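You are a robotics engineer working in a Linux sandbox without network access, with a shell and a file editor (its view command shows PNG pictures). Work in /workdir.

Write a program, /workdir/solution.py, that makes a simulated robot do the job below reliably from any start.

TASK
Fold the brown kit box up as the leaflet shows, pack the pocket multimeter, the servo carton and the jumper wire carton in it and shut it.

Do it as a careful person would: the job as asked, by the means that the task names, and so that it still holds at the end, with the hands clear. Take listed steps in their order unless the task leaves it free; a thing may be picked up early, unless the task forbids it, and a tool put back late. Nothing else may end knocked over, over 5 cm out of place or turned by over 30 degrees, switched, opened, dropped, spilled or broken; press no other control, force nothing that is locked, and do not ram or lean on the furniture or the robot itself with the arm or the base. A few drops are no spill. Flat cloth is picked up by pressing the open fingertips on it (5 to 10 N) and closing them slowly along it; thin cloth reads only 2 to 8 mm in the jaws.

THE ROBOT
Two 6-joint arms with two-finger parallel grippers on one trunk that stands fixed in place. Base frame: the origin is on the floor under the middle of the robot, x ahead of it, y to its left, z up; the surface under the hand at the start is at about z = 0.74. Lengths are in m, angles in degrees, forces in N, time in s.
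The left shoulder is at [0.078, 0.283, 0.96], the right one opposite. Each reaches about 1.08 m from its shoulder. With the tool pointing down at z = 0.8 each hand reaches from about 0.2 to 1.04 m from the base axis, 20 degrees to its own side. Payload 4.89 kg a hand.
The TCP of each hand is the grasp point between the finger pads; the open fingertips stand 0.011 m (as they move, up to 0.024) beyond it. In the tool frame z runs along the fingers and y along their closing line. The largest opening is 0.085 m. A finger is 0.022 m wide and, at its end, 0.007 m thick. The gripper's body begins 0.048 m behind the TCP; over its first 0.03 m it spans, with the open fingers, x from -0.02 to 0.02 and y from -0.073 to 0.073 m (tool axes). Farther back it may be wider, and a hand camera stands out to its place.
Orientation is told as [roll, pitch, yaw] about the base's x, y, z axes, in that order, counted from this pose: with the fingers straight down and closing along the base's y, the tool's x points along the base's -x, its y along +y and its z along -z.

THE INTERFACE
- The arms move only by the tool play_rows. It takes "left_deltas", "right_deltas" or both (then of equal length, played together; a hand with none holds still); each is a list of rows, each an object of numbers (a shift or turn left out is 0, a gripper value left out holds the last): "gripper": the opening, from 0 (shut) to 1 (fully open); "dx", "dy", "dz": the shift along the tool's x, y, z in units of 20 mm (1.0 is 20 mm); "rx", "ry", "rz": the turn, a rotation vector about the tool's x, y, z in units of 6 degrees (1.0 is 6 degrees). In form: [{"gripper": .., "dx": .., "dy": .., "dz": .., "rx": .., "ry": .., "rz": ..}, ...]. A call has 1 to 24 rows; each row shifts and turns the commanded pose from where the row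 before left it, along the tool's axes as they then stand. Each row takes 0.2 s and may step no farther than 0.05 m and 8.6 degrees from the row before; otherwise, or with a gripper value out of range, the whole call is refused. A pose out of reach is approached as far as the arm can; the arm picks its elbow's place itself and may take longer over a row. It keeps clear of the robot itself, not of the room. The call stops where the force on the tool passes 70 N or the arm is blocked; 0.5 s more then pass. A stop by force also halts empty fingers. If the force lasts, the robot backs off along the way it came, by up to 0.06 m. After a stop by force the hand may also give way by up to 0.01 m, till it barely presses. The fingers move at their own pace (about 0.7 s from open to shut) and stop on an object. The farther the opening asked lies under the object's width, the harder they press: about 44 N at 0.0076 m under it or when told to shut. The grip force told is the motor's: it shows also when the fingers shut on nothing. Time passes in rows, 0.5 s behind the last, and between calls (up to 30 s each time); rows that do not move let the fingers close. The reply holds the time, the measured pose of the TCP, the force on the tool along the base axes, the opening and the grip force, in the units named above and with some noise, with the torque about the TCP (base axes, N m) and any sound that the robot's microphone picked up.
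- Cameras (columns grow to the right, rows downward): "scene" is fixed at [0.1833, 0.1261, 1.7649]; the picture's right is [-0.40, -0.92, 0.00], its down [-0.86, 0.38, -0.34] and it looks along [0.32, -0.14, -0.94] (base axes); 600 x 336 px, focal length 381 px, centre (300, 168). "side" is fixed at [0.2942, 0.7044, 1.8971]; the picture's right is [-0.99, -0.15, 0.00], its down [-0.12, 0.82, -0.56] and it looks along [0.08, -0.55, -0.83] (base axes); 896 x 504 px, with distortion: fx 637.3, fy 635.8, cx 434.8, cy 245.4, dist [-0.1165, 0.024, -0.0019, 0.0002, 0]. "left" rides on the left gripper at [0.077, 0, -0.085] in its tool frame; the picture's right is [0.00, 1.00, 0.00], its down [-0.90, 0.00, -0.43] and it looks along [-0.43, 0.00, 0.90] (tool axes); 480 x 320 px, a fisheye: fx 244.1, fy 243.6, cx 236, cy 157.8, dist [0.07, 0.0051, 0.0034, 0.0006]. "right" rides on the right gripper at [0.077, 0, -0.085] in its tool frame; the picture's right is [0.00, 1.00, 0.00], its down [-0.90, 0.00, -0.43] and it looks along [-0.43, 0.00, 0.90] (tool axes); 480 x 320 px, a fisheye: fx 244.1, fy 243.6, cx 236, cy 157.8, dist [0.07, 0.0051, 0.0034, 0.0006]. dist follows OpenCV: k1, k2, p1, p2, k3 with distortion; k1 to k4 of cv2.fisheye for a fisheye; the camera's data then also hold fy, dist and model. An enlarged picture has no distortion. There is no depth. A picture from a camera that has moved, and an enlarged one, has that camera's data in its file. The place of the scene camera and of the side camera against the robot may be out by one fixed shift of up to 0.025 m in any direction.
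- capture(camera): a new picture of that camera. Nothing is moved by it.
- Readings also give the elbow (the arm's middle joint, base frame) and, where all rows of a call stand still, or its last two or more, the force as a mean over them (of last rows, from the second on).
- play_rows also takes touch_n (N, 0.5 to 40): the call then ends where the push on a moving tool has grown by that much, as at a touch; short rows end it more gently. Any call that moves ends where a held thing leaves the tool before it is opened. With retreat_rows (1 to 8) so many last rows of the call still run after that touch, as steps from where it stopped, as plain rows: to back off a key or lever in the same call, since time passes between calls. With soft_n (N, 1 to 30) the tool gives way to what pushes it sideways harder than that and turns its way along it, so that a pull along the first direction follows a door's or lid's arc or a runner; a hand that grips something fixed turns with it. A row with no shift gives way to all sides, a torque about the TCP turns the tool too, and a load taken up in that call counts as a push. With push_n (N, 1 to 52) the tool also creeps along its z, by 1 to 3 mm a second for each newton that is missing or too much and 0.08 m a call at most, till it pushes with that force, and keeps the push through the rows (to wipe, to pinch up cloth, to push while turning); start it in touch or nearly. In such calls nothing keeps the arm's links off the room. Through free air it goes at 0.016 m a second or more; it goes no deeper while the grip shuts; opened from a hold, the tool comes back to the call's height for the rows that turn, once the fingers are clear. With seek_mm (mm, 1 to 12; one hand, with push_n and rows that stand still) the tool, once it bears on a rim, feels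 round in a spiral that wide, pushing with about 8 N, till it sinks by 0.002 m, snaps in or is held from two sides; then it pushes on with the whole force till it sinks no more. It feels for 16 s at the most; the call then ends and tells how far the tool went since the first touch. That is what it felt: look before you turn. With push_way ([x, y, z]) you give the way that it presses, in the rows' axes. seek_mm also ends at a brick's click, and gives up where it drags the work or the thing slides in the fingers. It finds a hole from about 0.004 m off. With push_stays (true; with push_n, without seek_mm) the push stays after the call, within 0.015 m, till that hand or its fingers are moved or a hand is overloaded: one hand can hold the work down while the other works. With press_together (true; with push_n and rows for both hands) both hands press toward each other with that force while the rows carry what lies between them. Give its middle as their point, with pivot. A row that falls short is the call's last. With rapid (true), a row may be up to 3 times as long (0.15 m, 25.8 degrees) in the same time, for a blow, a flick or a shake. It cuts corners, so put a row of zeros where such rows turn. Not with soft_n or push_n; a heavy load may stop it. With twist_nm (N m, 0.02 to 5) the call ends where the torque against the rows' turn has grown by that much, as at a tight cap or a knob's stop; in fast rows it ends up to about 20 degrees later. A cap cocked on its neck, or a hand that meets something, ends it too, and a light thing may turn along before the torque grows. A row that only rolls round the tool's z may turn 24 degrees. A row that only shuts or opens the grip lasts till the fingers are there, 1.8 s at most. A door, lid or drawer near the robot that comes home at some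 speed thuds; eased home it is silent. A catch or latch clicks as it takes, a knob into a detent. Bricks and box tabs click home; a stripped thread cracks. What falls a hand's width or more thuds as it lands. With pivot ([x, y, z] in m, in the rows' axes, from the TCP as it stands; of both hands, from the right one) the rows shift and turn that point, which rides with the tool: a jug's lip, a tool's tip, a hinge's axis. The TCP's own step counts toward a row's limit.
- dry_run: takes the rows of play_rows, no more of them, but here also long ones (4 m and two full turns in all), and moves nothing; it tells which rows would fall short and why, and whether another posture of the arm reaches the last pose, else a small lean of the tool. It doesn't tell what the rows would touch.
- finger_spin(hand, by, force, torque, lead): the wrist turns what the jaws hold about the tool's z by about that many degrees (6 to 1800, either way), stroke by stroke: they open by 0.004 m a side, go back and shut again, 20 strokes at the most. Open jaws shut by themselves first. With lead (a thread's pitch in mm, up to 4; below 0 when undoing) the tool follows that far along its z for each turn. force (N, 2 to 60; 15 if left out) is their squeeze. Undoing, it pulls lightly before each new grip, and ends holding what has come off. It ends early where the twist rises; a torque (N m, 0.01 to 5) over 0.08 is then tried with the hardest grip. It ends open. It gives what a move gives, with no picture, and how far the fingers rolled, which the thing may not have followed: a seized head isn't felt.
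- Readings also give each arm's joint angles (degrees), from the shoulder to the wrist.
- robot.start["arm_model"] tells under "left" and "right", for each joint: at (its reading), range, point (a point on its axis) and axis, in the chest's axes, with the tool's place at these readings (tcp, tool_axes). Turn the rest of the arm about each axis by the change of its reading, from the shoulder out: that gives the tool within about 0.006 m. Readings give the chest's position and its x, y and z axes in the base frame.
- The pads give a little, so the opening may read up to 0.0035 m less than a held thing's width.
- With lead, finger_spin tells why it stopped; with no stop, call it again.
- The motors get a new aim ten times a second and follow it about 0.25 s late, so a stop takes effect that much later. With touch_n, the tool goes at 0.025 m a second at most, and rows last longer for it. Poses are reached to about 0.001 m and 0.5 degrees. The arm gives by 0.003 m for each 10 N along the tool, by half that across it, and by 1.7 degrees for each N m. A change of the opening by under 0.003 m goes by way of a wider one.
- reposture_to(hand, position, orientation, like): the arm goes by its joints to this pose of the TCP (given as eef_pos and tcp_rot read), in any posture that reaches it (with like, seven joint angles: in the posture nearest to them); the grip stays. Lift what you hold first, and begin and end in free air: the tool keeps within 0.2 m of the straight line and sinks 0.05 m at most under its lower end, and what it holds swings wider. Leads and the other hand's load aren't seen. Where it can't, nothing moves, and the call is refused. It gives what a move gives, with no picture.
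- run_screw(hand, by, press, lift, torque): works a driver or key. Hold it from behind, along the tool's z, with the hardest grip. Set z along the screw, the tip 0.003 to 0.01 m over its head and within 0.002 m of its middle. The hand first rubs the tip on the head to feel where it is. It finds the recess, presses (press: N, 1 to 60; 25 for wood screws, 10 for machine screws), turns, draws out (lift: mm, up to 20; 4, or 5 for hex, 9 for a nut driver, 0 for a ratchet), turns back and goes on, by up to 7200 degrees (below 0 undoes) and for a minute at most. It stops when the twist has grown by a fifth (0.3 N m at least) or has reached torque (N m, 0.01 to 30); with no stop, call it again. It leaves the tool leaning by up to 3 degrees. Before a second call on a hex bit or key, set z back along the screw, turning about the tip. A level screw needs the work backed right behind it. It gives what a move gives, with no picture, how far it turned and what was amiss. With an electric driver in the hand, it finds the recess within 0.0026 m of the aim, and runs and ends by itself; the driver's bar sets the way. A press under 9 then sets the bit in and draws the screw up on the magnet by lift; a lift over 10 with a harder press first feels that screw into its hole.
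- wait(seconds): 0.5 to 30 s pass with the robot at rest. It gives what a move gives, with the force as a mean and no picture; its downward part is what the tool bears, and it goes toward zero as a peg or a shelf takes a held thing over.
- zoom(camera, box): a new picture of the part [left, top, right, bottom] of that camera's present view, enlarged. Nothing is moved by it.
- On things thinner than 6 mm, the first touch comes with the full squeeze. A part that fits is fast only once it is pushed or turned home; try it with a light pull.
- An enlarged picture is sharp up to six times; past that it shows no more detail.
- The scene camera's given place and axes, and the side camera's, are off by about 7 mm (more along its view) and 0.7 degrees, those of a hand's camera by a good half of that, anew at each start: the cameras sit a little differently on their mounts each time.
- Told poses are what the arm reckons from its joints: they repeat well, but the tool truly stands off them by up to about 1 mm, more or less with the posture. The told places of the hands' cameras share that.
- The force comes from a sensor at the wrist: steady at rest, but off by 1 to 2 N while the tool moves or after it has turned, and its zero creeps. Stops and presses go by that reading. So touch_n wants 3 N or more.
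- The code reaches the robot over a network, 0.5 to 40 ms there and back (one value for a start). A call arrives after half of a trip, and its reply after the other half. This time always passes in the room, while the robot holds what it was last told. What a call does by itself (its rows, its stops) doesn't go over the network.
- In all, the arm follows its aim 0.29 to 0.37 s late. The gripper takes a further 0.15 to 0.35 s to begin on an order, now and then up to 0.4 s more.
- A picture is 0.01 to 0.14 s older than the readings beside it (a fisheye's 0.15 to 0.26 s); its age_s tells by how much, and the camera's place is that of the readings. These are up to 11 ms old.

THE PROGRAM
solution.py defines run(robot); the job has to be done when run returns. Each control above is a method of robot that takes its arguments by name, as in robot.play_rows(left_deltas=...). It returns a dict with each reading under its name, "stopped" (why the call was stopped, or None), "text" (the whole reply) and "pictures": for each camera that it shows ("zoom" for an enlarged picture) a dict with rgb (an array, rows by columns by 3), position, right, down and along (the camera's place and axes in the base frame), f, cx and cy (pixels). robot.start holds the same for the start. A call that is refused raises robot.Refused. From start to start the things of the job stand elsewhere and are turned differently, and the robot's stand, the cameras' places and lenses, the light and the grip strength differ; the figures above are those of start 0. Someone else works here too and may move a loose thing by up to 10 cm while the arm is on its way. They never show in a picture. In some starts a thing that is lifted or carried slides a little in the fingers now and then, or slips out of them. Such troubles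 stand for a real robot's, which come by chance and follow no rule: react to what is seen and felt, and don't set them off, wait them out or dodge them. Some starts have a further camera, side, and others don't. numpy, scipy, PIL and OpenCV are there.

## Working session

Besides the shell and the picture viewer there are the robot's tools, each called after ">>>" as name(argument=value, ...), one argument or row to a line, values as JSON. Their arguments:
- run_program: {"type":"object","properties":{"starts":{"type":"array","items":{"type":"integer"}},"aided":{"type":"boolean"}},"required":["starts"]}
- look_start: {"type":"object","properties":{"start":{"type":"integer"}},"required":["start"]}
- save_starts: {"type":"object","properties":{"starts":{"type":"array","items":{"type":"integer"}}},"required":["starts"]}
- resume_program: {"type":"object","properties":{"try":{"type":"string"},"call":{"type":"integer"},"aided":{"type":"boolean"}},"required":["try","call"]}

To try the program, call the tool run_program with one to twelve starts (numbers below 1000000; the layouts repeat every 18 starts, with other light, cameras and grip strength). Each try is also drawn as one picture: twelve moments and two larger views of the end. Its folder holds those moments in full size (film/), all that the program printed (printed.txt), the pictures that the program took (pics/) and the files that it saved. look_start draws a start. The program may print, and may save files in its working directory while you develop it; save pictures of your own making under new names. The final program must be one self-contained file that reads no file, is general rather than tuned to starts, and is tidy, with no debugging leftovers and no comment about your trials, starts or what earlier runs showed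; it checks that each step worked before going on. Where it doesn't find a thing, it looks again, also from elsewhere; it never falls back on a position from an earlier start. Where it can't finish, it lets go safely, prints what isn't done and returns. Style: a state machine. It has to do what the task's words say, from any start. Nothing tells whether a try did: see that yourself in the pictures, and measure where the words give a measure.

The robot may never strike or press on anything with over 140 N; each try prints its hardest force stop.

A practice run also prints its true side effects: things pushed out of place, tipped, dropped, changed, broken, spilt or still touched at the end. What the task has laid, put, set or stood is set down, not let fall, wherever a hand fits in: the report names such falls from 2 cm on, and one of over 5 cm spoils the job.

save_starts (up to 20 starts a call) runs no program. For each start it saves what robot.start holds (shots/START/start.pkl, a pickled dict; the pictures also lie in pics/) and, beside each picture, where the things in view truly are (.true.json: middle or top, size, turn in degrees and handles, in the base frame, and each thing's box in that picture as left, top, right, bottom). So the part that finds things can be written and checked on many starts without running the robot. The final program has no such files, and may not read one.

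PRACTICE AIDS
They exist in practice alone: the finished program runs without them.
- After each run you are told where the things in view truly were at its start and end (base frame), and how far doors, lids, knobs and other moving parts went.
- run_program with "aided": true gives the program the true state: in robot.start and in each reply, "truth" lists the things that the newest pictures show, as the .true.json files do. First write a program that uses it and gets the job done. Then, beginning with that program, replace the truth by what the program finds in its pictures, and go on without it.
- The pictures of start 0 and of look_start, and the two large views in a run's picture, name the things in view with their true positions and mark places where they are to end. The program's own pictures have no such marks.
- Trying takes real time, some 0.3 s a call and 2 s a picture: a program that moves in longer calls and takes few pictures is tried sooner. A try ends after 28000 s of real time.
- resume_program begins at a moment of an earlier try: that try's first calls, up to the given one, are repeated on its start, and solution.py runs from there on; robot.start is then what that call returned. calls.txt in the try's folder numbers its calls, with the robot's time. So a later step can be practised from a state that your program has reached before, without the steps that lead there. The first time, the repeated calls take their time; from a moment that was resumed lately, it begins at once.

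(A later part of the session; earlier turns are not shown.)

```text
truly, at the end (base frame, m): brown kit box middle [0.412, -0.168, 0.741], turned 180.0 degrees; pocket multimeter middle [0.367, -0.19, 0.751], turned 179.0 degrees; brown kit box inside top [0.412, -0.17, 0.743], turned 180.0 degrees; servo carton middle [0.449, -0.13, 0.753], turned -1.0 degrees; jumper wire carton middle [0.452, -0.198, 0.751], turned 0.0 degrees; brown kit box wall top middle [0.412, -0.09, 0.79], turned to 88.7 degrees (shut 90.0, open 0.0); brown kit box right front ear middle [0.34, -0.089, 0.766], turned to 89.6 degrees (shut 90.0, open 0.0); brown kit box lid middle [0.412, -0.175, 0.79], turned to 91.9 degrees (shut 90.0, open 0.0); brown kit box right lid wing middle [0.316, -0.171, 0.772], turned to 93.9 degrees (shut 90.0, open 0.0); brown kit box lid flap middle [0.412, -0.098, 0.772], turned to 87.5 degrees (shut 90.0, open 0.0); brown kit box right side middle [0.31, -0.167, 0.766], turned to 89.2 degrees (shut 90.0, open 0.0); brown kit box inner wall middle [0.412, -0.093, 0.766], turned to 90.5 degrees (shut 90.0, open 0.0); brown kit box front wall middle [0.412, -0.086, 0.766], turned to 89.4 degrees (shut 90.0, open 0.0); brown kit box right back ear middle [0.336, -0.246, 0.766], turned to 89.4 degrees (shut 90.0, open 0.0); brown kit box left front ear middle [0.484, -0.09, 0.766], turned to 89.6 degrees (shut 90.0, open 0.0); brown kit box back wall middle [0.411, -0.251, 0.766], turned to 87.3 degrees (shut 90.0, open 0.0)
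truly, parts that move: brown kit box left back ear turns from 90 (shut) to 0 (open) degrees: 0 at the start, -55.2 to 169.4 on the way, 89.4 at the end; brown kit box left side turns from 90 (shut) to 0 (open) degrees: 0 at the start, 0 to 153.6 on the way, 89.9 at the end; brown kit box left lid wing turns from 90 (shut) to 0 (open) degrees: 0 at the start, 0 to 158.6 on the way, 93.5 at the end; brown kit box back wall turns from 90 (shut) to 0 (open) degrees: -0 at the start, -1.3 to 90.5 on the way, 87.3 at the end; brown kit box lid turns from 90 (shut) to 0 (open) degrees: 0 at the start, -1.7 to 92 on the way, 91.9 at the end; brown kit box left front ear turns from 90 (shut) to 0 (open) degrees: -0 at the start, -55.2 to 167.9 on the way, 89.6 at the end; brown kit box front wall turns from 90 (shut) to 0 (open) degrees: -0 at the start, -0.1 to 90.5 on the way, 89.4 at the end; brown kit box lid flap turns from 90 (shut) to 0 (open) degrees: 0 at the start, 0 to 110.8 on the way, 87.5 at the end
pick: a finger met something beside the pocket multimeter
The box is folded, packed and shut.

start 720011: the program ran to its end; ended at 604 s after 295 calls; force stops 0; side effects: none; picture: runs/078_start720011/film.png
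truly, at the start (base frame, m): brown kit box middle [0.472, -0.124, 0.741], turned 177.0 degrees; pocket multimeter middle [0.374, 0.138, 0.748], turned 147.0 degrees; brown kit box inside top [0.471, -0.126, 0.743], turned 177.0 degrees; servo carton middle [0.528, 0.122, 0.75], turned 112.0 degrees; jumper wire carton middle [0.658, 0.142, 0.748], turned 7.0 degrees; box leaflet middle [0.77, -0.169, 0.873], turned -86.0 degrees; brown kit box left back ear middle [0.591, -0.236, 0.741], turned to 0.0 degrees (shut 90.0, open 0.0); brown kit box left side middle [0.597, -0.131, 0.741], turned to 0.0 degrees (shut 90.0, open 0.0); brown kit box left lid wing middle [0.575, -0.34, 0.741], turned to 0.0 degrees (shut 90.0, open 0.0); brown kit box left front ear middle [0.603, -0.024, 0.741], turned to -0.0 degrees (shut 90.0, open 0.0); brown kit box back wall middle [0.466, -0.23, 0.741], turned to -0.0 degrees (shut 90.0, open 0.0); wiring chart middle [0.797, 0.535, 0.915], turned -90.0 degrees; brown kit box lid middle [0.46, -0.33, 0.741], turned to 0.0 degrees (shut 90.0, open 0.0); yellow patch plug middle [0.5, 0.278, 0.746], turned -90.0 degrees; yellow patch plug middle [0.5, 0.368, 0.746], turned -90.0 degrees; blue patch plug middle [0.5, 0.423, 0.746], turned -90.0 degrees
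truly, at the end (base frame, m): brown kit box middle [0.472, -0.041, 0.741], turned 180.0 degrees; pocket multimeter middle [0.427, -0.064, 0.751], turned 180.0 degrees; brown kit box inside top [0.472, -0.043, 0.743], turned 180.0 degrees; servo carton middle [0.507, -0.001, 0.753], turned 0.0 degrees; jumper wire carton middle [0.513, -0.071, 0.751], turned 0.0 degrees; brown kit box wall top middle [0.473, 0.037, 0.79], turned to 88.8 degrees (shut 90.0, open 0.0); brown kit box right front ear middle [0.4, 0.038, 0.766], turned to 89.6 degrees (shut 90.0, open 0.0); brown kit box lid middle [0.472, -0.049, 0.791], turned to 91.9 degrees (shut 90.0, open 0.0); brown kit box right lid wing middle [0.376, -0.045, 0.772], turned to 93.3 degrees (shut 90.0, open 0.0); brown kit box lid flap middle [0.473, 0.029, 0.772], turned to 87.6 degrees (shut 90.0, open 0.0); brown kit box right side middle [0.371, -0.041, 0.766], turned to 89.9 degrees (shut 90.0, open 0.0); brown kit box inner wall middle [0.473, 0.033, 0.766], turned to 90.4 degrees (shut 90.0, open 0.0); brown kit box front wall middle [0.473, 0.04, 0.766], turned to 89.4 degrees (shut 90.0, open 0.0); brown kit box right back ear middle [0.397, -0.119, 0.766], turned to 89.4 degrees (shut 90.0, open 0.0); brown kit box left front ear middle [0.545, 0.037, 0.766], turned to 89.6 degrees (shut 90.0, open 0.0); brown kit box back wall middle [0.472, -0.124, 0.766], turned to 87.3 degrees (shut 90.0, open 0.0)
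truly, parts that move: brown kit box left back ear turns from 90 (shut) to 0 (open) degrees: 0 at the start, -53.4 to 171.5 on the way, 89.4 at the end; brown kit box left side turns from 90 (shut) to 0 (open) degrees: 0 at the start, 0 to 153.1 on the way, 89.9 at the end; brown kit box left lid wing turns from 90 (shut) to 0 (open) degrees: 0 at the start, 0 to 159.8 on the way, 94.1 at the end; brown kit box left front ear turns from 90 (shut) to 0 (open) degrees: -0 at the start, -53.4 to 166 on the way, 89.6 at the end; brown kit box back wall turns from 90 (shut) to 0 (open) degrees: -0 at the start, -0.5 to 90.5 on the way, 87.3 at the end; brown kit box lid turns from 90 (shut) to 0 (open) degrees: 0 at the start, -1.7 to 91.9 on the way, 91.9 at the end; brown kit box right back ear turns from 90 (shut) to 0 (open) degrees: 0 at the start, -56 to 172 on the way, 89.4 at the end; brown kit box right lid wing turns from 90 (shut) to 0 (open) degrees: 0 at the start, 0 to 158.4 on the way, 93.3 at the end
The box is folded, packed and shut.

start 810012: the program ran to its end; ended at 646 s after 308 calls; force stops 0; side effects: none; picture: runs/078_start810012/film.png
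truly, at the start (base frame, m): brown kit box middle [0.407, -0.177, 0.741], turned 156.0 degrees; pocket multimeter middle [0.524, 0.15, 0.748], turned -77.0 degrees; brown kit box inside top [0.406, -0.178, 0.743], turned 156.0 degrees; servo carton middle [0.34, 0.07, 0.75], turned 100.0 degrees; jumper wire carton middle [0.542, 0.041, 0.748], turned 3.0 degrees; box leaflet middle [0.717, -0.174, 0.873], turned -92.0 degrees; yellow patch plug middle [0.45, 0.228, 0.746], turned -90.0 degrees; brown kit box inner wall middle [0.472, -0.03, 0.741], turned to -0.0 degrees (shut 90.0, open 0.0); yellow patch plug middle [0.45, 0.318, 0.746], turned -90.0 degrees; brown kit box left side middle [0.521, -0.228, 0.741], turned to 0.0 degrees (shut 90.0, open 0.0); brown kit box left back ear middle [0.478, -0.324, 0.741], turned to 0.0 degrees (shut 90.0, open 0.0); brown kit box wall top middle [0.461, -0.055, 0.741], turned to -0.0 degrees (shut 90.0, open 0.0); blue patch plug middle [0.45, 0.373, 0.746], turned -90.0 degrees; brown kit box left front ear middle [0.565, -0.13, 0.741], turned to -0.0 degrees (shut 90.0, open 0.0); wiring chart middle [0.747, 0.485, 0.915], turned -90.0 degrees; brown kit box front wall middle [0.45, -0.08, 0.741], turned to -0.0 degrees (shut 90.0, open 0.0)
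truly, at the end (base frame, m): brown kit box middle [0.428, -0.108, 0.741], turned 180.0 degrees; pocket multimeter middle [0.382, -0.132, 0.751], turned 180.0 degrees; brown kit box inside top [0.428, -0.11, 0.743], turned 180.0 degrees; servo carton middle [0.463, -0.069, 0.753], turned 0.0 degrees; jumper wire carton middle [0.468, -0.138, 0.751], turned 0.0 degrees; brown kit box wall top middle [0.429, -0.029, 0.79], turned to 87.9 degrees (shut 90.0, open 0.0); brown kit box right front ear middle [0.356, -0.029, 0.766], turned to 89.6 degrees (shut 90.0, open 0.0); brown kit box lid middle [0.428, -0.115, 0.79], turned to 91.9 degrees (shut 90.0, open 0.0); brown kit box right lid wing middle [0.332, -0.111, 0.772], turned to 93.6 degrees (shut 90.0, open 0.0); brown kit box lid flap middle [0.428, -0.038, 0.772], turned to 87.6 degrees (shut 90.0, open 0.0); brown kit box right side middle [0.326, -0.107, 0.766], turned to 89.9 degrees (shut 90.0, open 0.0); brown kit box inner wall middle [0.428, -0.033, 0.766], turned to 91.3 degrees (shut 90.0, open 0.0); brown kit box front wall middle [0.429, -0.026, 0.766], turned to 89.4 degrees (shut 90.0, open 0.0); brown kit box right back ear middle [0.353, -0.186, 0.765], turned to 89.4 degrees (shut 90.0, open 0.0); brown kit box left front ear middle [0.501, -0.03, 0.766], turned to 89.6 degrees (shut 90.0, open 0.0); brown kit box back wall middle [0.427, -0.191, 0.766], turned to 87.3 degrees (shut 90.0, open 0.0)
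truly, parts that move: brown kit box inner wall turns from 90 (shut) to 0 (open) degrees: -0 at the start, -0 to 108.4 on the way, 91.3 at the end; brown kit box left side turns from 90 (shut) to 0 (open) degrees: 0 at the start, 0 to 153.8 on the way, 89.9 at the end; brown kit box left back ear turns from 90 (shut) to 0 (open) degrees: 0 at the start, -56 to 167.3 on the way, 89.4 at the end; brown kit box wall top turns from 90 (shut) to 0 (open) degrees: -0 at the start, -0.1 to 98.3 on the way, 87.9 at the end; brown kit box left front ear turns from 90 (shut) to 0 (open) degrees: -0 at the start, -56 to 164.5 on the way, 89.6 at the end; brown kit box front wall turns from 90 (shut) to 0 (open) degrees: -0 at the start, -0.1 to 90.5 on the way, 89.4 at the end; brown kit box back wall turns from 90 (shut) to 0 (open) degrees: -0 at the start, -1.1 to 90.5 on the way, 87.3 at the end; brown kit box lid turns from 90 (shut) to 0 (open) degrees: -0 at the start, -1.9 to 92 on the way, 91.9 at the end
The box is folded, packed and shut.

start 900014: the program ran to its end; ended at 623 s after 304 calls; force stops 0; side effects: none; picture: runs/078_start900014/film.png
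truly, at the start (base frame, m): brown kit box middle [0.347, -0.115, 0.741], turned 178.0 degrees; pocket multimeter middle [0.289, 0.16, 0.748], turned 20.0 degrees; brown kit box inside top [0.347, -0.117, 0.743], turned 178.0 degrees; servo carton middle [0.466, 0.079, 0.75], turned -32.0 degrees; jumper wire carton middle [0.449, 0.172, 0.748], turned 17.0 degrees; box leaflet middle [0.658, -0.251, 0.873], turned -95.0 degrees; wiring chart middle [0.697, 0.485, 0.915], turned -90.0 degrees; brown kit box left back ear middle [0.468, -0.225, 0.741], turned to 0.0 degrees (shut 90.0, open 0.0); brown kit box left side middle [0.472, -0.12, 0.741], turned to 0.0 degrees (shut 90.0, open 0.0); brown kit box left lid wing middle [0.454, -0.329, 0.741], turned to 0.0 degrees (shut 90.0, open 0.0); brown kit box left front ear middle [0.476, -0.013, 0.742], turned to 0.0 degrees (shut 90.0, open 0.0); brown kit box back wall middle [0.343, -0.221, 0.741], turned to -0.0 degrees (shut 90.0, open 0.0); brown kit box lid middle [0.339, -0.321, 0.741], turned to 0.0 degrees (shut 90.0, open 0.0); brown kit box front wall middle [0.351, -0.009, 0.741], turned to -0.0 degrees (shut 90.0, open 0.0); brown kit box wall top middle [0.352, 0.018, 0.741], turned to -0.0 degrees (shut 90.0, open 0.0); brown kit box inner wall middle [0.353, 0.045, 0.742], turned to -0.0 degrees (shut 90.0, open 0.0)
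truly, at the end (base frame, m): brown kit box middle [0.361, -0.037, 0.741], turned -180.0 degrees; brown kit box inside top [0.361, -0.039, 0.743], turned -180.0 degrees; servo carton middle [0.397, 0.004, 0.753], turned 0.0 degrees; brown kit box wall top middle [0.361, 0.041, 0.79], turned to 89.9 degrees (shut 90.0, open 0.0); brown kit box right front ear middle [0.288, 0.041, 0.766], turned to 89.6 degrees (shut 90.0, open 0.0); brown kit box lid middle [0.361, -0.045, 0.79], turned to 92.1 degrees (shut 90.0, open 0.0); brown kit box right lid wing middle [0.265, -0.041, 0.772], turned to 94.4 degrees (shut 90.0, open 0.0); brown kit box lid flap middle [0.361, 0.033, 0.771], turned to 86.4 degrees (shut 90.0, open 0.0); brown kit box right side middle [0.259, -0.037, 0.766], turned to 89.9 degrees (shut 90.0, open 0.0); brown kit box inner wall middle [0.361, 0.038, 0.766], turned to 90.3 degrees (shut 90.0, open 0.0); brown kit box front wall middle [0.361, 0.044, 0.766], turned to 89.4 degrees (shut 90.0, open 0.0); brown kit box right back ear middle [0.286, -0.116, 0.766], turned to 89.4 degrees (shut 90.0, open 0.0); brown kit box left front ear middle [0.433, 0.041, 0.766], turned to 89.6 degrees (shut 90.0, open 0.0); brown kit box back wall middle [0.361, -0.12, 0.766], turned to 87.3 degrees (shut 90.0, open 0.0); brown kit box left lid wing middle [0.456, -0.041, 0.772], turned to 94.2 degrees (shut 90.0, open 0.0); brown kit box left side middle [0.462, -0.037, 0.766], turned to 89.2 degrees (shut 90.0, open 0.0)
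truly, parts that move: brown kit box left back ear turns from 90 (shut) to 0 (open) degrees: 0 at the start, -57.1 to 170.5 on the way, 89.4 at the end; brown kit box left side turns from 90 (shut) to 0 (open) degrees: 0 at the start, 0 to 154.2 on the way, 89.2 at the end; brown kit box left lid wing turns from 90 (shut) to 0 (open) degrees: 0 at the start, 0 to 159.4 on the way, 94.2 at the end; brown kit box left front ear turns from 90 (shut) to 0 (open) degrees: 0 at the start, -57.1 to 167.9 on the way, 89.6 at the end; brown kit box back wall turns from 90 (shut) to 0 (open) degrees: -0 at the start, -1.3 to 90.5 on the way, 87.3 at the end; brown kit box lid turns from 90 (shut) to 0 (open) degrees: 0 at the start, -1.9 to 92.1 on the way, 92.1 at the end; brown kit box front wall turns from 90 (shut) to 0 (open) degrees: -0 at the start, -0.2 to 90.6 on the way, 89.4 at the end; brown kit box wall top turns from 90 (shut) to 0 (open) degrees: -0 at the start, -0.1 to 98.4 on the way, 89.9 at the end
The box is folded, packed and shut.

start 990015: the program ran to its end; ended at 598 s after 301 calls; force stops 0; side effects: none; picture: runs/078_start990015/film.png
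truly, at the start (base frame, m): brown kit box middle [0.492, -0.223, 0.741], turned -179.0 degrees; pocket multimeter middle [0.377, 0.08, 0.748], turned -177.0 degrees; brown kit box inside top [0.492, -0.225, 0.743], turned -179.0 degrees; servo carton middle [0.453, 0.068, 0.75], turned 74.0 degrees; jumper wire carton middle [0.639, 0.026, 0.748], turned 166.0 degrees; brown kit box left back ear middle [0.619, -0.325, 0.741], turned to 0.0 degrees (shut 90.0, open 0.0); box leaflet middle [0.8, -0.245, 0.873], turned -91.0 degrees; brown kit box left side middle [0.617, -0.22, 0.741], turned to 0.0 degrees (shut 90.0, open 0.0); brown kit box back wall middle [0.494, -0.329, 0.741], turned to -0.0 degrees (shut 90.0, open 0.0); brown kit box left lid wing middle [0.611, -0.43, 0.741], turned to 0.0 degrees (shut 90.0, open 0.0); yellow patch plug middle [0.5, 0.268, 0.746], turned -90.0 degrees; yellow patch plug middle [0.5, 0.178, 0.746], turned -90.0 degrees; brown kit box lid middle [0.496, -0.429, 0.741], turned to 0.0 degrees (shut 90.0, open 0.0); brown kit box left front ear middle [0.615, -0.113, 0.741], turned to -0.0 degrees (shut 90.0, open 0.0); blue patch plug middle [0.5, 0.323, 0.746], turned -90.0 degrees; wiring chart middle [0.797, 0.435, 0.915], turned -90.0 degrees
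truly, at the end (base frame, m): brown kit box middle [0.485, -0.097, 0.741], turned 180.0 degrees; pocket multimeter middle [0.441, -0.119, 0.751], turned 180.0 degrees; brown kit box inside top [0.485, -0.099, 0.743], turned 180.0 degrees; servo carton middle [0.522, -0.057, 0.753], turned 0.0 degrees; jumper wire carton middle [0.526, -0.127, 0.751], turned 180.0 degrees; brown kit box wall top middle [0.485, -0.018, 0.79], turned to 88.0 degrees (shut 90.0, open 0.0); brown kit box right front ear middle [0.413, -0.018, 0.766], turned to 89.6 degrees (shut 90.0, open 0.0); brown kit box lid middle [0.485, -0.104, 0.791], turned to 91.8 degrees (shut 90.0, open 0.0); brown kit box right lid wing middle [0.389, -0.1, 0.772], turned to 95.4 degrees (shut 90.0, open 0.0); brown kit box lid flap middle [0.485, -0.027, 0.772], turned to 87.7 degrees (shut 90.0, open 0.0); brown kit box right side middle [0.383, -0.096, 0.766], turned to 89.1 degrees (shut 90.0, open 0.0); brown kit box inner wall middle [0.485, -0.022, 0.766], turned to 91.1 degrees (shut 90.0, open 0.0); brown kit box front wall middle [0.485, -0.015, 0.766], turned to 89.4 degrees (shut 90.0, open 0.0); brown kit box right back ear middle [0.409, -0.175, 0.766], turned to 89.4 degrees (shut 90.0, open 0.0); brown kit box left front ear middle [0.558, -0.019, 0.766], turned to 89.6 degrees (shut 90.0, open 0.0); brown kit box back wall middle [0.484, -0.18, 0.766], turned to 87.3 degrees (shut 90.0, open 0.0)
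truly, parts that move: brown kit box left back ear turns from 90 (shut) to 0 (open) degrees: 0 at the start, -41.5 to 171.1 on the way, 89.4 at the end; brown kit box left side turns from 90 (shut) to 0 (open) degrees: 0 at the start, 0 to 149.9 on the way, 89.5 at the end; brown kit box back wall turns from 90 (shut) to 0 (open) degrees: -0 at the start, -1.1 to 90.5 on the way, 87.3 at the end; brown kit box left lid wing turns from 90 (shut) to 0 (open) degrees: 0 at the start, 0 to 159.3 on the way, 94.3 at the end; brown kit box lid turns from 90 (shut) to 0 (open) degrees: 0 at the start, -1.9 to 91.8 on the way, 91.8 at the end; brown kit box left front ear turns from 90 (shut) to 0 (open) degrees: -0 at the start, -41.5 to 165.7 on the way, 89.6 at the end; brown kit box right side turns from 90 (shut) to 0 (open) degrees: 0 at the start, 0 to 153.5 on the way, 89.1 at the end; brown kit box right back ear turns from 90 (shut) to 0 (open) degrees: 0 at the start, -54.8 to 172 on the way, 89.4 at the end
The box is folded, packed and shut.

start 99016: the program ran to its end; ended at 646 s after 318 calls; force stops 0; side effects: none; picture: runs/078_start99016/film.png
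truly, at the start (base frame, m): brown kit box middle [0.413, -0.193, 0.741], turned 169.0 degrees; pocket multimeter middle [0.412, 0.142, 0.748], turned -180.0 degrees; brown kit box inside top [0.412, -0.195, 0.743], turned 169.0 degrees; servo carton middle [0.428, 0.055, 0.75], turned -173.0 degrees; jumper wire carton middle [0.535, 0.124, 0.748], turned -118.0 degrees; wiring chart middle [0.747, 0.485, 0.915], turned -90.0 degrees; brown kit box left back ear middle [0.515, -0.321, 0.741], turned to 0.0 degrees (shut 90.0, open 0.0); brown kit box left lid wing middle [0.485, -0.421, 0.741], turned to 0.0 degrees (shut 90.0, open 0.0); brown kit box left side middle [0.536, -0.218, 0.741], turned to 0.0 degrees (shut 90.0, open 0.0); brown kit box back wall middle [0.392, -0.297, 0.741], turned to -0.0 degrees (shut 90.0, open 0.0); brown kit box lid middle [0.372, -0.395, 0.741], turned to 0.0 degrees (shut 90.0, open 0.0); box leaflet middle [0.72, -0.1, 0.873], turned -92.0 degrees; yellow patch plug middle [0.449, 0.228, 0.746], turned -90.0 degrees; yellow patch plug middle [0.449, 0.318, 0.746], turned -90.0 degrees; brown kit box left front ear middle [0.557, -0.113, 0.741], turned to -0.0 degrees (shut 90.0, open 0.0); blue patch plug middle [0.449, 0.373, 0.746], turned -90.0 degrees
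truly, at the end (base frame, m): brown kit box middle [0.432, -0.059, 0.741], turned 180.0 degrees; pocket multimeter middle [0.387, -0.081, 0.751], turned 179.0 degrees; brown kit box inside top [0.432, -0.06, 0.743], turned 180.0 degrees; servo carton middle [0.47, -0.021, 0.753], turned 179.0 degrees; jumper wire carton middle [0.472, -0.089, 0.751], turned 0.0 degrees; brown kit box wall top middle [0.432, 0.02, 0.79], turned to 89.3 degrees (shut 90.0, open 0.0); brown kit box right front ear middle [0.36, 0.02, 0.766], turned to 89.6 degrees (shut 90.0, open 0.0); brown kit box lid middle [0.432, -0.066, 0.79], turned to 92.0 degrees (shut 90.0, open 0.0); brown kit box right lid wing middle [0.336, -0.062, 0.772], turned to 94.2 degrees (shut 90.0, open 0.0); brown kit box lid flap middle [0.432, 0.012, 0.772], turned to 86.3 degrees (shut 90.0, open 0.0); brown kit box right side middle [0.33, -0.058, 0.766], turned to 90.0 degrees (shut 90.0, open 0.0); brown kit box inner wall middle [0.432, 0.017, 0.766], turned to 91.1 degrees (shut 90.0, open 0.0); brown kit box front wall middle [0.432, 0.023, 0.766], turned to 89.5 degrees (shut 90.0, open 0.0); brown kit box right back ear middle [0.357, -0.137, 0.765], turned to 89.4 degrees (shut 90.0, open 0.0); brown kit box left front ear middle [0.505, 0.019, 0.766], turned to 89.6 degrees (shut 90.0, open 0.0); brown kit box back wall middle [0.431, -0.141, 0.766], turned to 87.3 degrees (shut 90.0, open 0.0)
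truly, parts that move: brown kit box left back ear turns from 90 (shut) to 0 (open) degrees: 0 at the start, -46.3 to 171.8 on the way, 89.4 at the end; brown kit box left lid wing turns from 90 (shut) to 0 (open) degrees: 0 at the start, 0 to 159.1 on the way, 93.8 at the end; brown kit box left side turns from 90 (shut) to 0 (open) degrees: 0 at the start, 0 to 151.1 on the way, 89.2 at the end; brown kit box back wall turns from 90 (shut) to 0 (open) degrees: -0 at the start, -0.7 to 90.5 on the way, 87.3 at the end; brown kit box lid turns from 90 (shut) to 0 (open) degrees: 0 at the start, -1.9 to 92 on the way, 92 at the end; brown kit box left front ear turns from 90 (shut) to 0 (open) degrees: -0 at the start, -46.3 to 167.9 on the way, 89.6 at the end; brown kit box right back ear turns from 90 (shut) to 0 (open) degrees: 0 at the start, -56.1 to 172 on the way, 89.4 at the end; brown kit box right side turns from 90 (shut) to 0 (open) degrees: 0 at the start, 0 to 153.8 on the way, 90 at the end
pick: a move was stopped: stopped in row 3 (left hand): the held thing left the tool; the commanded pose is now the measured one
The box is folded, packed and shut.

start 9017: the program ran to its end; ended at 612 s after 302 calls; force stops 0; side effects: none; picture: runs/078_start9017/film.png
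truly, at the start (base frame, m): brown kit box middle [0.456, -0.155, 0.741], turned 175.0 degrees; pocket multimeter middle [0.342, 0.15, 0.748], turned -134.0 degrees; brown kit box inside top [0.455, -0.156, 0.743], turned 175.0 degrees; servo carton middle [0.476, 0.164, 0.75], turned 120.0 degrees; jumper wire carton middle [0.598, 0.186, 0.748], turned -172.0 degrees; brown kit box left side middle [0.581, -0.166, 0.741], turned to 0.0 degrees (shut 90.0, open 0.0); box leaflet middle [0.744, -0.091, 0.873], turned -89.0 degrees; wiring chart middle [0.747, 0.535, 0.915], turned -90.0 degrees; brown kit box left back ear middle [0.571, -0.271, 0.741], turned to 0.0 degrees (shut 90.0, open 0.0); brown kit box back wall middle [0.446, -0.26, 0.741], turned to -0.0 degrees (shut 90.0, open 0.0); yellow patch plug middle [0.45, 0.278, 0.746], turned -90.0 degrees; brown kit box left front ear middle [0.591, -0.059, 0.741], turned to -0.0 degrees (shut 90.0, open 0.0); brown kit box front wall middle [0.466, -0.049, 0.741], turned to -0.0 degrees (shut 90.0, open 0.0); brown kit box wall top middle [0.468, -0.022, 0.741], turned to -0.0 degrees (shut 90.0, open 0.0); yellow patch plug middle [0.45, 0.368, 0.746], turned -90.0 degrees; brown kit box inner wall middle [0.471, 0.005, 0.741], turned to -0.0 degrees (shut 90.0, open 0.0)
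truly, at the end (base frame, m): brown kit box middle [0.461, -0.031, 0.741], turned 179.0 degrees; pocket multimeter middle [0.417, -0.053, 0.751], turned 179.0 degrees; brown kit box inside top [0.461, -0.033, 0.743], turned 179.0 degrees; servo carton middle [0.499, 0.01, 0.753], turned 0.0 degrees; jumper wire carton middle [0.502, -0.062, 0.751], turned 179.0 degrees; brown kit box wall top middle [0.462, 0.048, 0.79], turned to 88.8 degrees (shut 90.0, open 0.0); brown kit box right front ear middle [0.39, 0.048, 0.766], turned to 89.6 degrees (shut 90.0, open 0.0); brown kit box lid middle [0.461, -0.038, 0.79], turned to 91.9 degrees (shut 90.0, open 0.0); brown kit box right lid wing middle [0.366, -0.034, 0.772], turned to 95.1 degrees (shut 90.0, open 0.0); brown kit box lid flap middle [0.462, 0.039, 0.772], turned to 87.6 degrees (shut 90.0, open 0.0); brown kit box right side middle [0.359, -0.03, 0.766], turned to 89.1 degrees (shut 90.0, open 0.0); brown kit box inner wall middle [0.462, 0.044, 0.766], turned to 90.4 degrees (shut 90.0, open 0.0); brown kit box front wall middle [0.462, 0.051, 0.766], turned to 89.4 degrees (shut 90.0, open 0.0); brown kit box right back ear middle [0.385, -0.108, 0.766], turned to 89.4 degrees (shut 90.0, open 0.0); brown kit box left front ear middle [0.535, 0.047, 0.766], turned to 89.6 degrees (shut 90.0, open 0.0); brown kit box back wall middle [0.46, -0.114, 0.766], turned to 87.3 degrees (shut 90.0, open 0.0)
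truly, parts that move: brown kit box left side turns from 90 (shut) to 0 (open) degrees: 0 at the start, 0 to 153.1 on the way, 89.9 at the end; brown kit box left back ear turns from 90 (shut) to 0 (open) degrees: 0 at the start, -53.4 to 170.5 on the way, 89.4 at the end; brown kit box back wall turns from 90 (shut) to 0 (open) degrees: -0 at the start, -1.2 to 90.5 on the way, 87.3 at the end; brown kit box left front ear turns from 90 (shut) to 0 (open) degrees: -0 at the start, -53.5 to 167.1 on the way, 89.6 at the end; brown kit box front wall turns from 90 (shut) to 0 (open) degrees: -0 at the start, -0.1 to 90.6 on the way, 89.4 at the end; brown kit box wall top turns from 90 (shut) to 0 (open) degrees: -0 at the start, -0.1 to 98.6 on the way, 88.8 at the end; brown kit box inner wall turns from 90 (shut) to 0 (open) degrees: -0 at the start, -0 to 108.4 on the way, 90.4 at the end; brown kit box left lid wing turns from 90 (shut) to 0 (open) degrees: 0 at the start, 0 to 159.3 on the way, 94.1 at the end
The box is folded, packed and shut.
```

```bash
cd /workdir && cmp dev/final_v2.py solution.py && echo same && ls runs | tail -15 && ls runs/078_start900014/pics | tail -12
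```

```text
same
076_start62450
076_start73561
077_start2016
078_start180001
078_start270002
078_start360004
078_start450007
078_start540009
078_start630010
078_start720011
078_start810012
078_start900014
078_start9017
078_start990015
078_start99016
308_left.json
308_left.png
316_left.json
316_left.png
319_right.json
319_right.png
326_left.json
326_left.png
329_right.json
329_right.png
349_left.json
349_left.png
```

```bash
cd /workdir && for s in 900014 540009 99016; do echo "== $s"; cat runs/078_start$s/printed.txt; done; cat dev/mont.py
```

```text
== 900014
The box is folded, packed and shut.
== 540009
pick: a finger met something beside the jumper wire carton
pick: a finger met something beside the jumper wire carton
pick: a finger met something beside the jumper wire carton
The box is folded, packed and shut.
== 99016
pick: a move was stopped: stopped in row 3 (left hand): the held thing left the tool; the commanded pose is now the measured one
The box is folded, packed and shut.
import sys
from PIL import Image, ImageDraw
def mont(files, cols, out='/tmp/m.png', scale=1.0):
    ims=[Image.open(f).convert('RGB') for f in files]
    w=max(i.size[0] for i in ims); h=max(i.size[1] for i in ims)
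    w=int(w*scale); h=int(h*scale)
    rows=(len(ims)+cols-1)//cols
    W=Image.new('RGB',(w*cols,h*rows))
    for k,(i,f) in enumerate(zip(ims,files)):
        s=min(w/i.size[0],h/i.size[1]); i=i.resize((int(i.size[0]*s),int(i.size[1]*s)),Image.LANCZOS)
        ImageDraw.Draw(i).text((3,3),f.split('/')[-1],fill=(255,255,0))
        W.paste(i,((k%cols)*w,(k//cols)*h))
    W.save(out)
if __name__=='__main__':
    mont(sys.argv[3:], int(sys.argv[1]), scale=float(sys.argv[2]))
```

```bash
cd /workdir && ls runs/078_start900014/pics/*.png | tail -14; python3 dev/mont.py 2 1.5 $(ls runs/078_start900014/pics/*left.png | tail -4) && cp /tmp/m.png /tmp/m_900014.png; ls runs/078_start540009/pics/*.png | xargs -n1 basename | tr '\n' ' '; echo; ls runs/078_start99016/pics/*.png | xargs -n1 basename | tr '\n' ' '; echo; ls runs/078_start99016 runs/078_start540009
```

```text
runs/078_start900014/pics/266_left.png
runs/078_start900014/pics/274_left.png
runs/078_start900014/pics/281_left.png
runs/078_start900014/pics/284_left.png
runs/078_start900014/pics/287_left.png
runs/078_start900014/pics/295_left.png
runs/078_start900014/pics/302_left.png
runs/078_start900014/pics/305_left.png
runs/078_start900014/pics/308_left.png
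runs/078_start900014/pics/316_left.png
runs/078_start900014/pics/319_right.png
runs/078_start900014/pics/326_left.png
runs/078_start900014/pics/329_right.png
runs/078_start900014/pics/349_left.png
000_left.png 000_right.png 000_scene.png 000_side.png 004_left.png 005_right.png 009_left.png 010_right.png 014_left.png 015_right.png 024_left.png 033_left.png 039_left.png 054_left.png 068_left.png 074_left.png 081_left.png 087_left.png 094_left.png 100_left.png 107_left.png 115_left.png 128_left.png 149_left.png 159_left.png 164_right.png 193_right.png 201_left.png 212_left.png 219_right.png 231_right.png 241_right.png 247_right.png 263_right.png 266_left.png 269_left.png 272_left.png 280_left.png 287_left.png 290_left.png 293_left.png 301_left.png 308_left.png 311_left.png 314_left.png 323_left.png 326_left.png 329_left.png 337_left.png 340_left.png 344_left.png 352_left.png 355_left.png 362_left.png 365_left.png 372_left.png 379_left.png 382_right.png 402_left.png 
000_left.png 000_right.png 000_scene.png 000_side.png 004_left.png 005_right.png 009_left.png 010_right.png 014_left.png 015_right.png 024_left.png 030_left.png 045_left.png 060_left.png 066_left.png 073_left.png 079_left.png 086_left.png 092_left.png 099_left.png 107_left.png 120_left.png 142_left.png 152_left.png 157_right.png 187_right.png 194_left.png 206_left.png 213_right.png 225_right.png 234_right.png 241_right.png 257_right.png 260_left.png 263_left.png 266_left.png 277_left.png 280_left.png 283_left.png 291_left.png 298_left.png 301_left.png 304_left.png 312_left.png 319_left.png 322_left.png 325_left.png 333_left.png 340_left.png 343_right.png 362_left.png 
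runs/078_start540009:
calls.txt
film
film.png
pics
printed.txt
solution.py

runs/078_start99016:
calls.txt
film
film.png
pics
printed.txt
solution.py
```

View /tmp/m_900014.png

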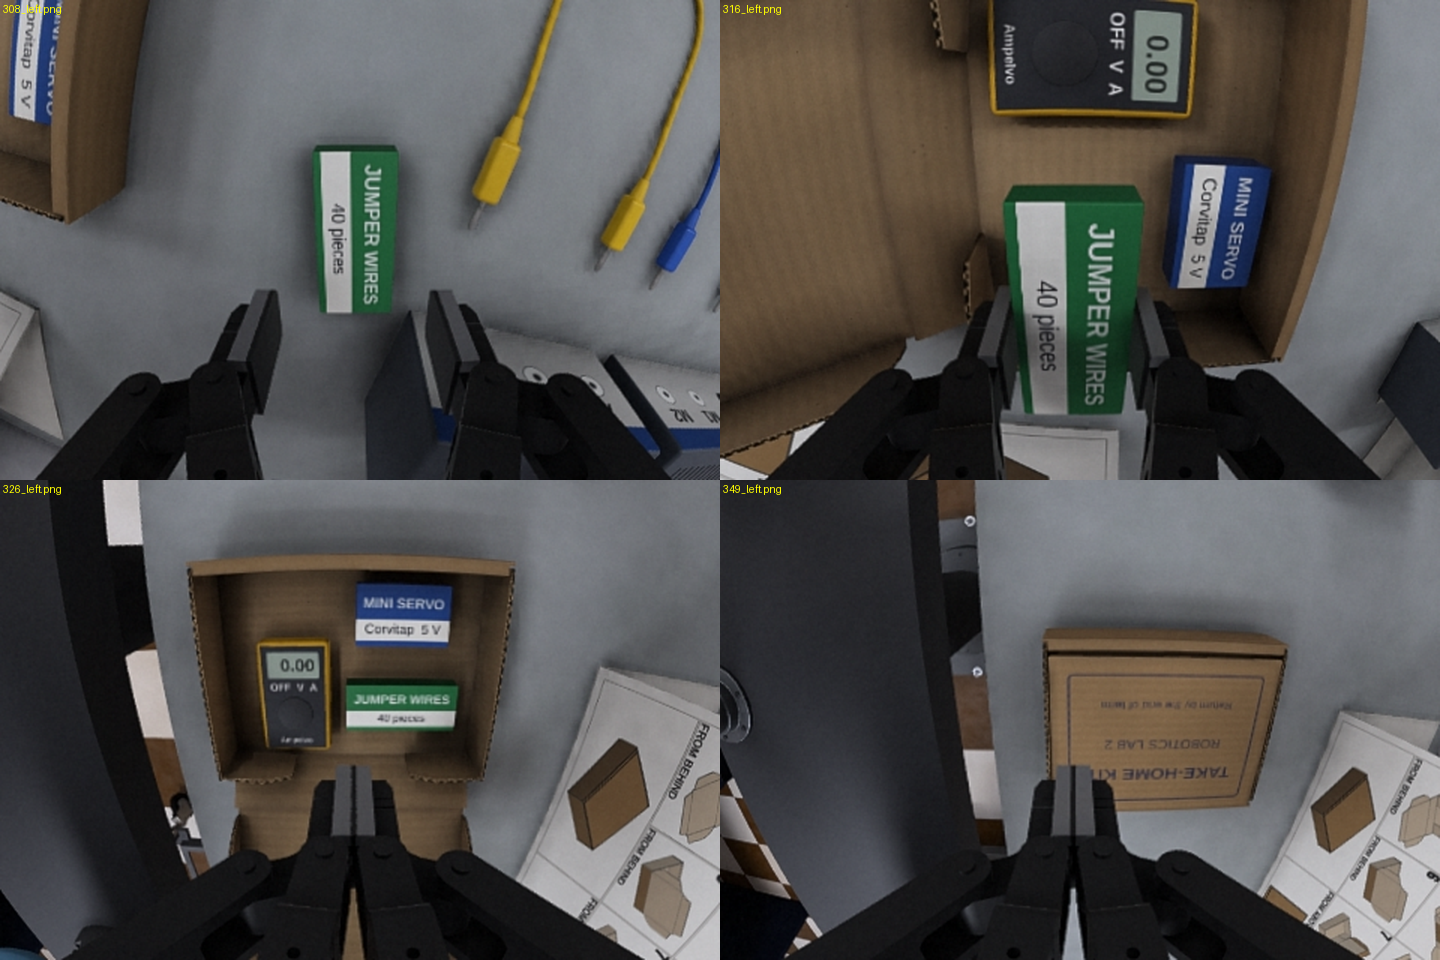

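```bash
cd /workdir && P=runs/078_start540009/pics; python3 dev/mont.py 4 0.9 $P/308_left.png $P/311_left.png $P/314_left.png $P/323_left.png $P/326_left.png $P/329_left.png $P/337_left.png $P/340_left.png $P/344_left.png $P/352_left.png $P/355_left.png $P/362_left.png $P/365_left.png $P/372_left.png $P/379_left.png $P/402_left.png && cp /tmp/m.png /tmp/m_540009.png; sed -n '305,380p' runs/078_start540009/calls.txt | cut -c1-220; P=runs/078_start99016/pics; python3 dev/mont.py 4 0.9 $P/260_left.png $P/263_left.png $P/266_left.png $P/277_left.png $P/280_left.png $P/283_left.png $P/291_left.png $P/340_left.png && cp /tmp/m.png /tmp/m_99016.png
```

```text
305 585.8 s play_rows
306 586.8 s play_rows
307 588.5 s play_rows
308 589.5 s wait
309 589.5 s capture
310 594.6 s play_rows
311 595.6 s wait
312 595.6 s capture
313 599.7 s play_rows
314 603.7 s play_rows
315 605.8 s play_rows
316 609.2 s play_rows
317 610.2 s wait
318 610.2 s capture
319 611.9 s play_rows
320 612.9 s wait
321 612.9 s capture
322 614.3 s play_rows
323 616.0 s play_rows
324 618.1 s play_rows
325 619.3 s play_rows
326 621.3 s play_rows
327 622.4 s wait
328 622.4 s capture
329 624.0 s play_rows
330 627.5 s play_rows
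331 629.5 s play_rows
332 630.9 s play_rows
333 634.0 s play_rows
334 635.0 s wait
335 635.0 s capture
336 637.8 s play_rows
337 638.8 s wait
338 638.8 s capture
339 643.3 s play_rows
340 647.5 s play_rows
341 650.5 s play_rows
342 653.0 s play_rows
343 655.0 s play_rows
344 657.6 s play_rows
345 659.2 s play_rows
346 660.9 s play_rows
347 662.3 s play_rows
348 665.0 s play_rows
349 665.8 s play_rows
350 674.3 s wait
351 676.7 s play_rows
352 677.9 s play_rows
353 681.4 s wait
354 682.8 s play_rows
355 683.9 s wait
356 683.9 s capture
```

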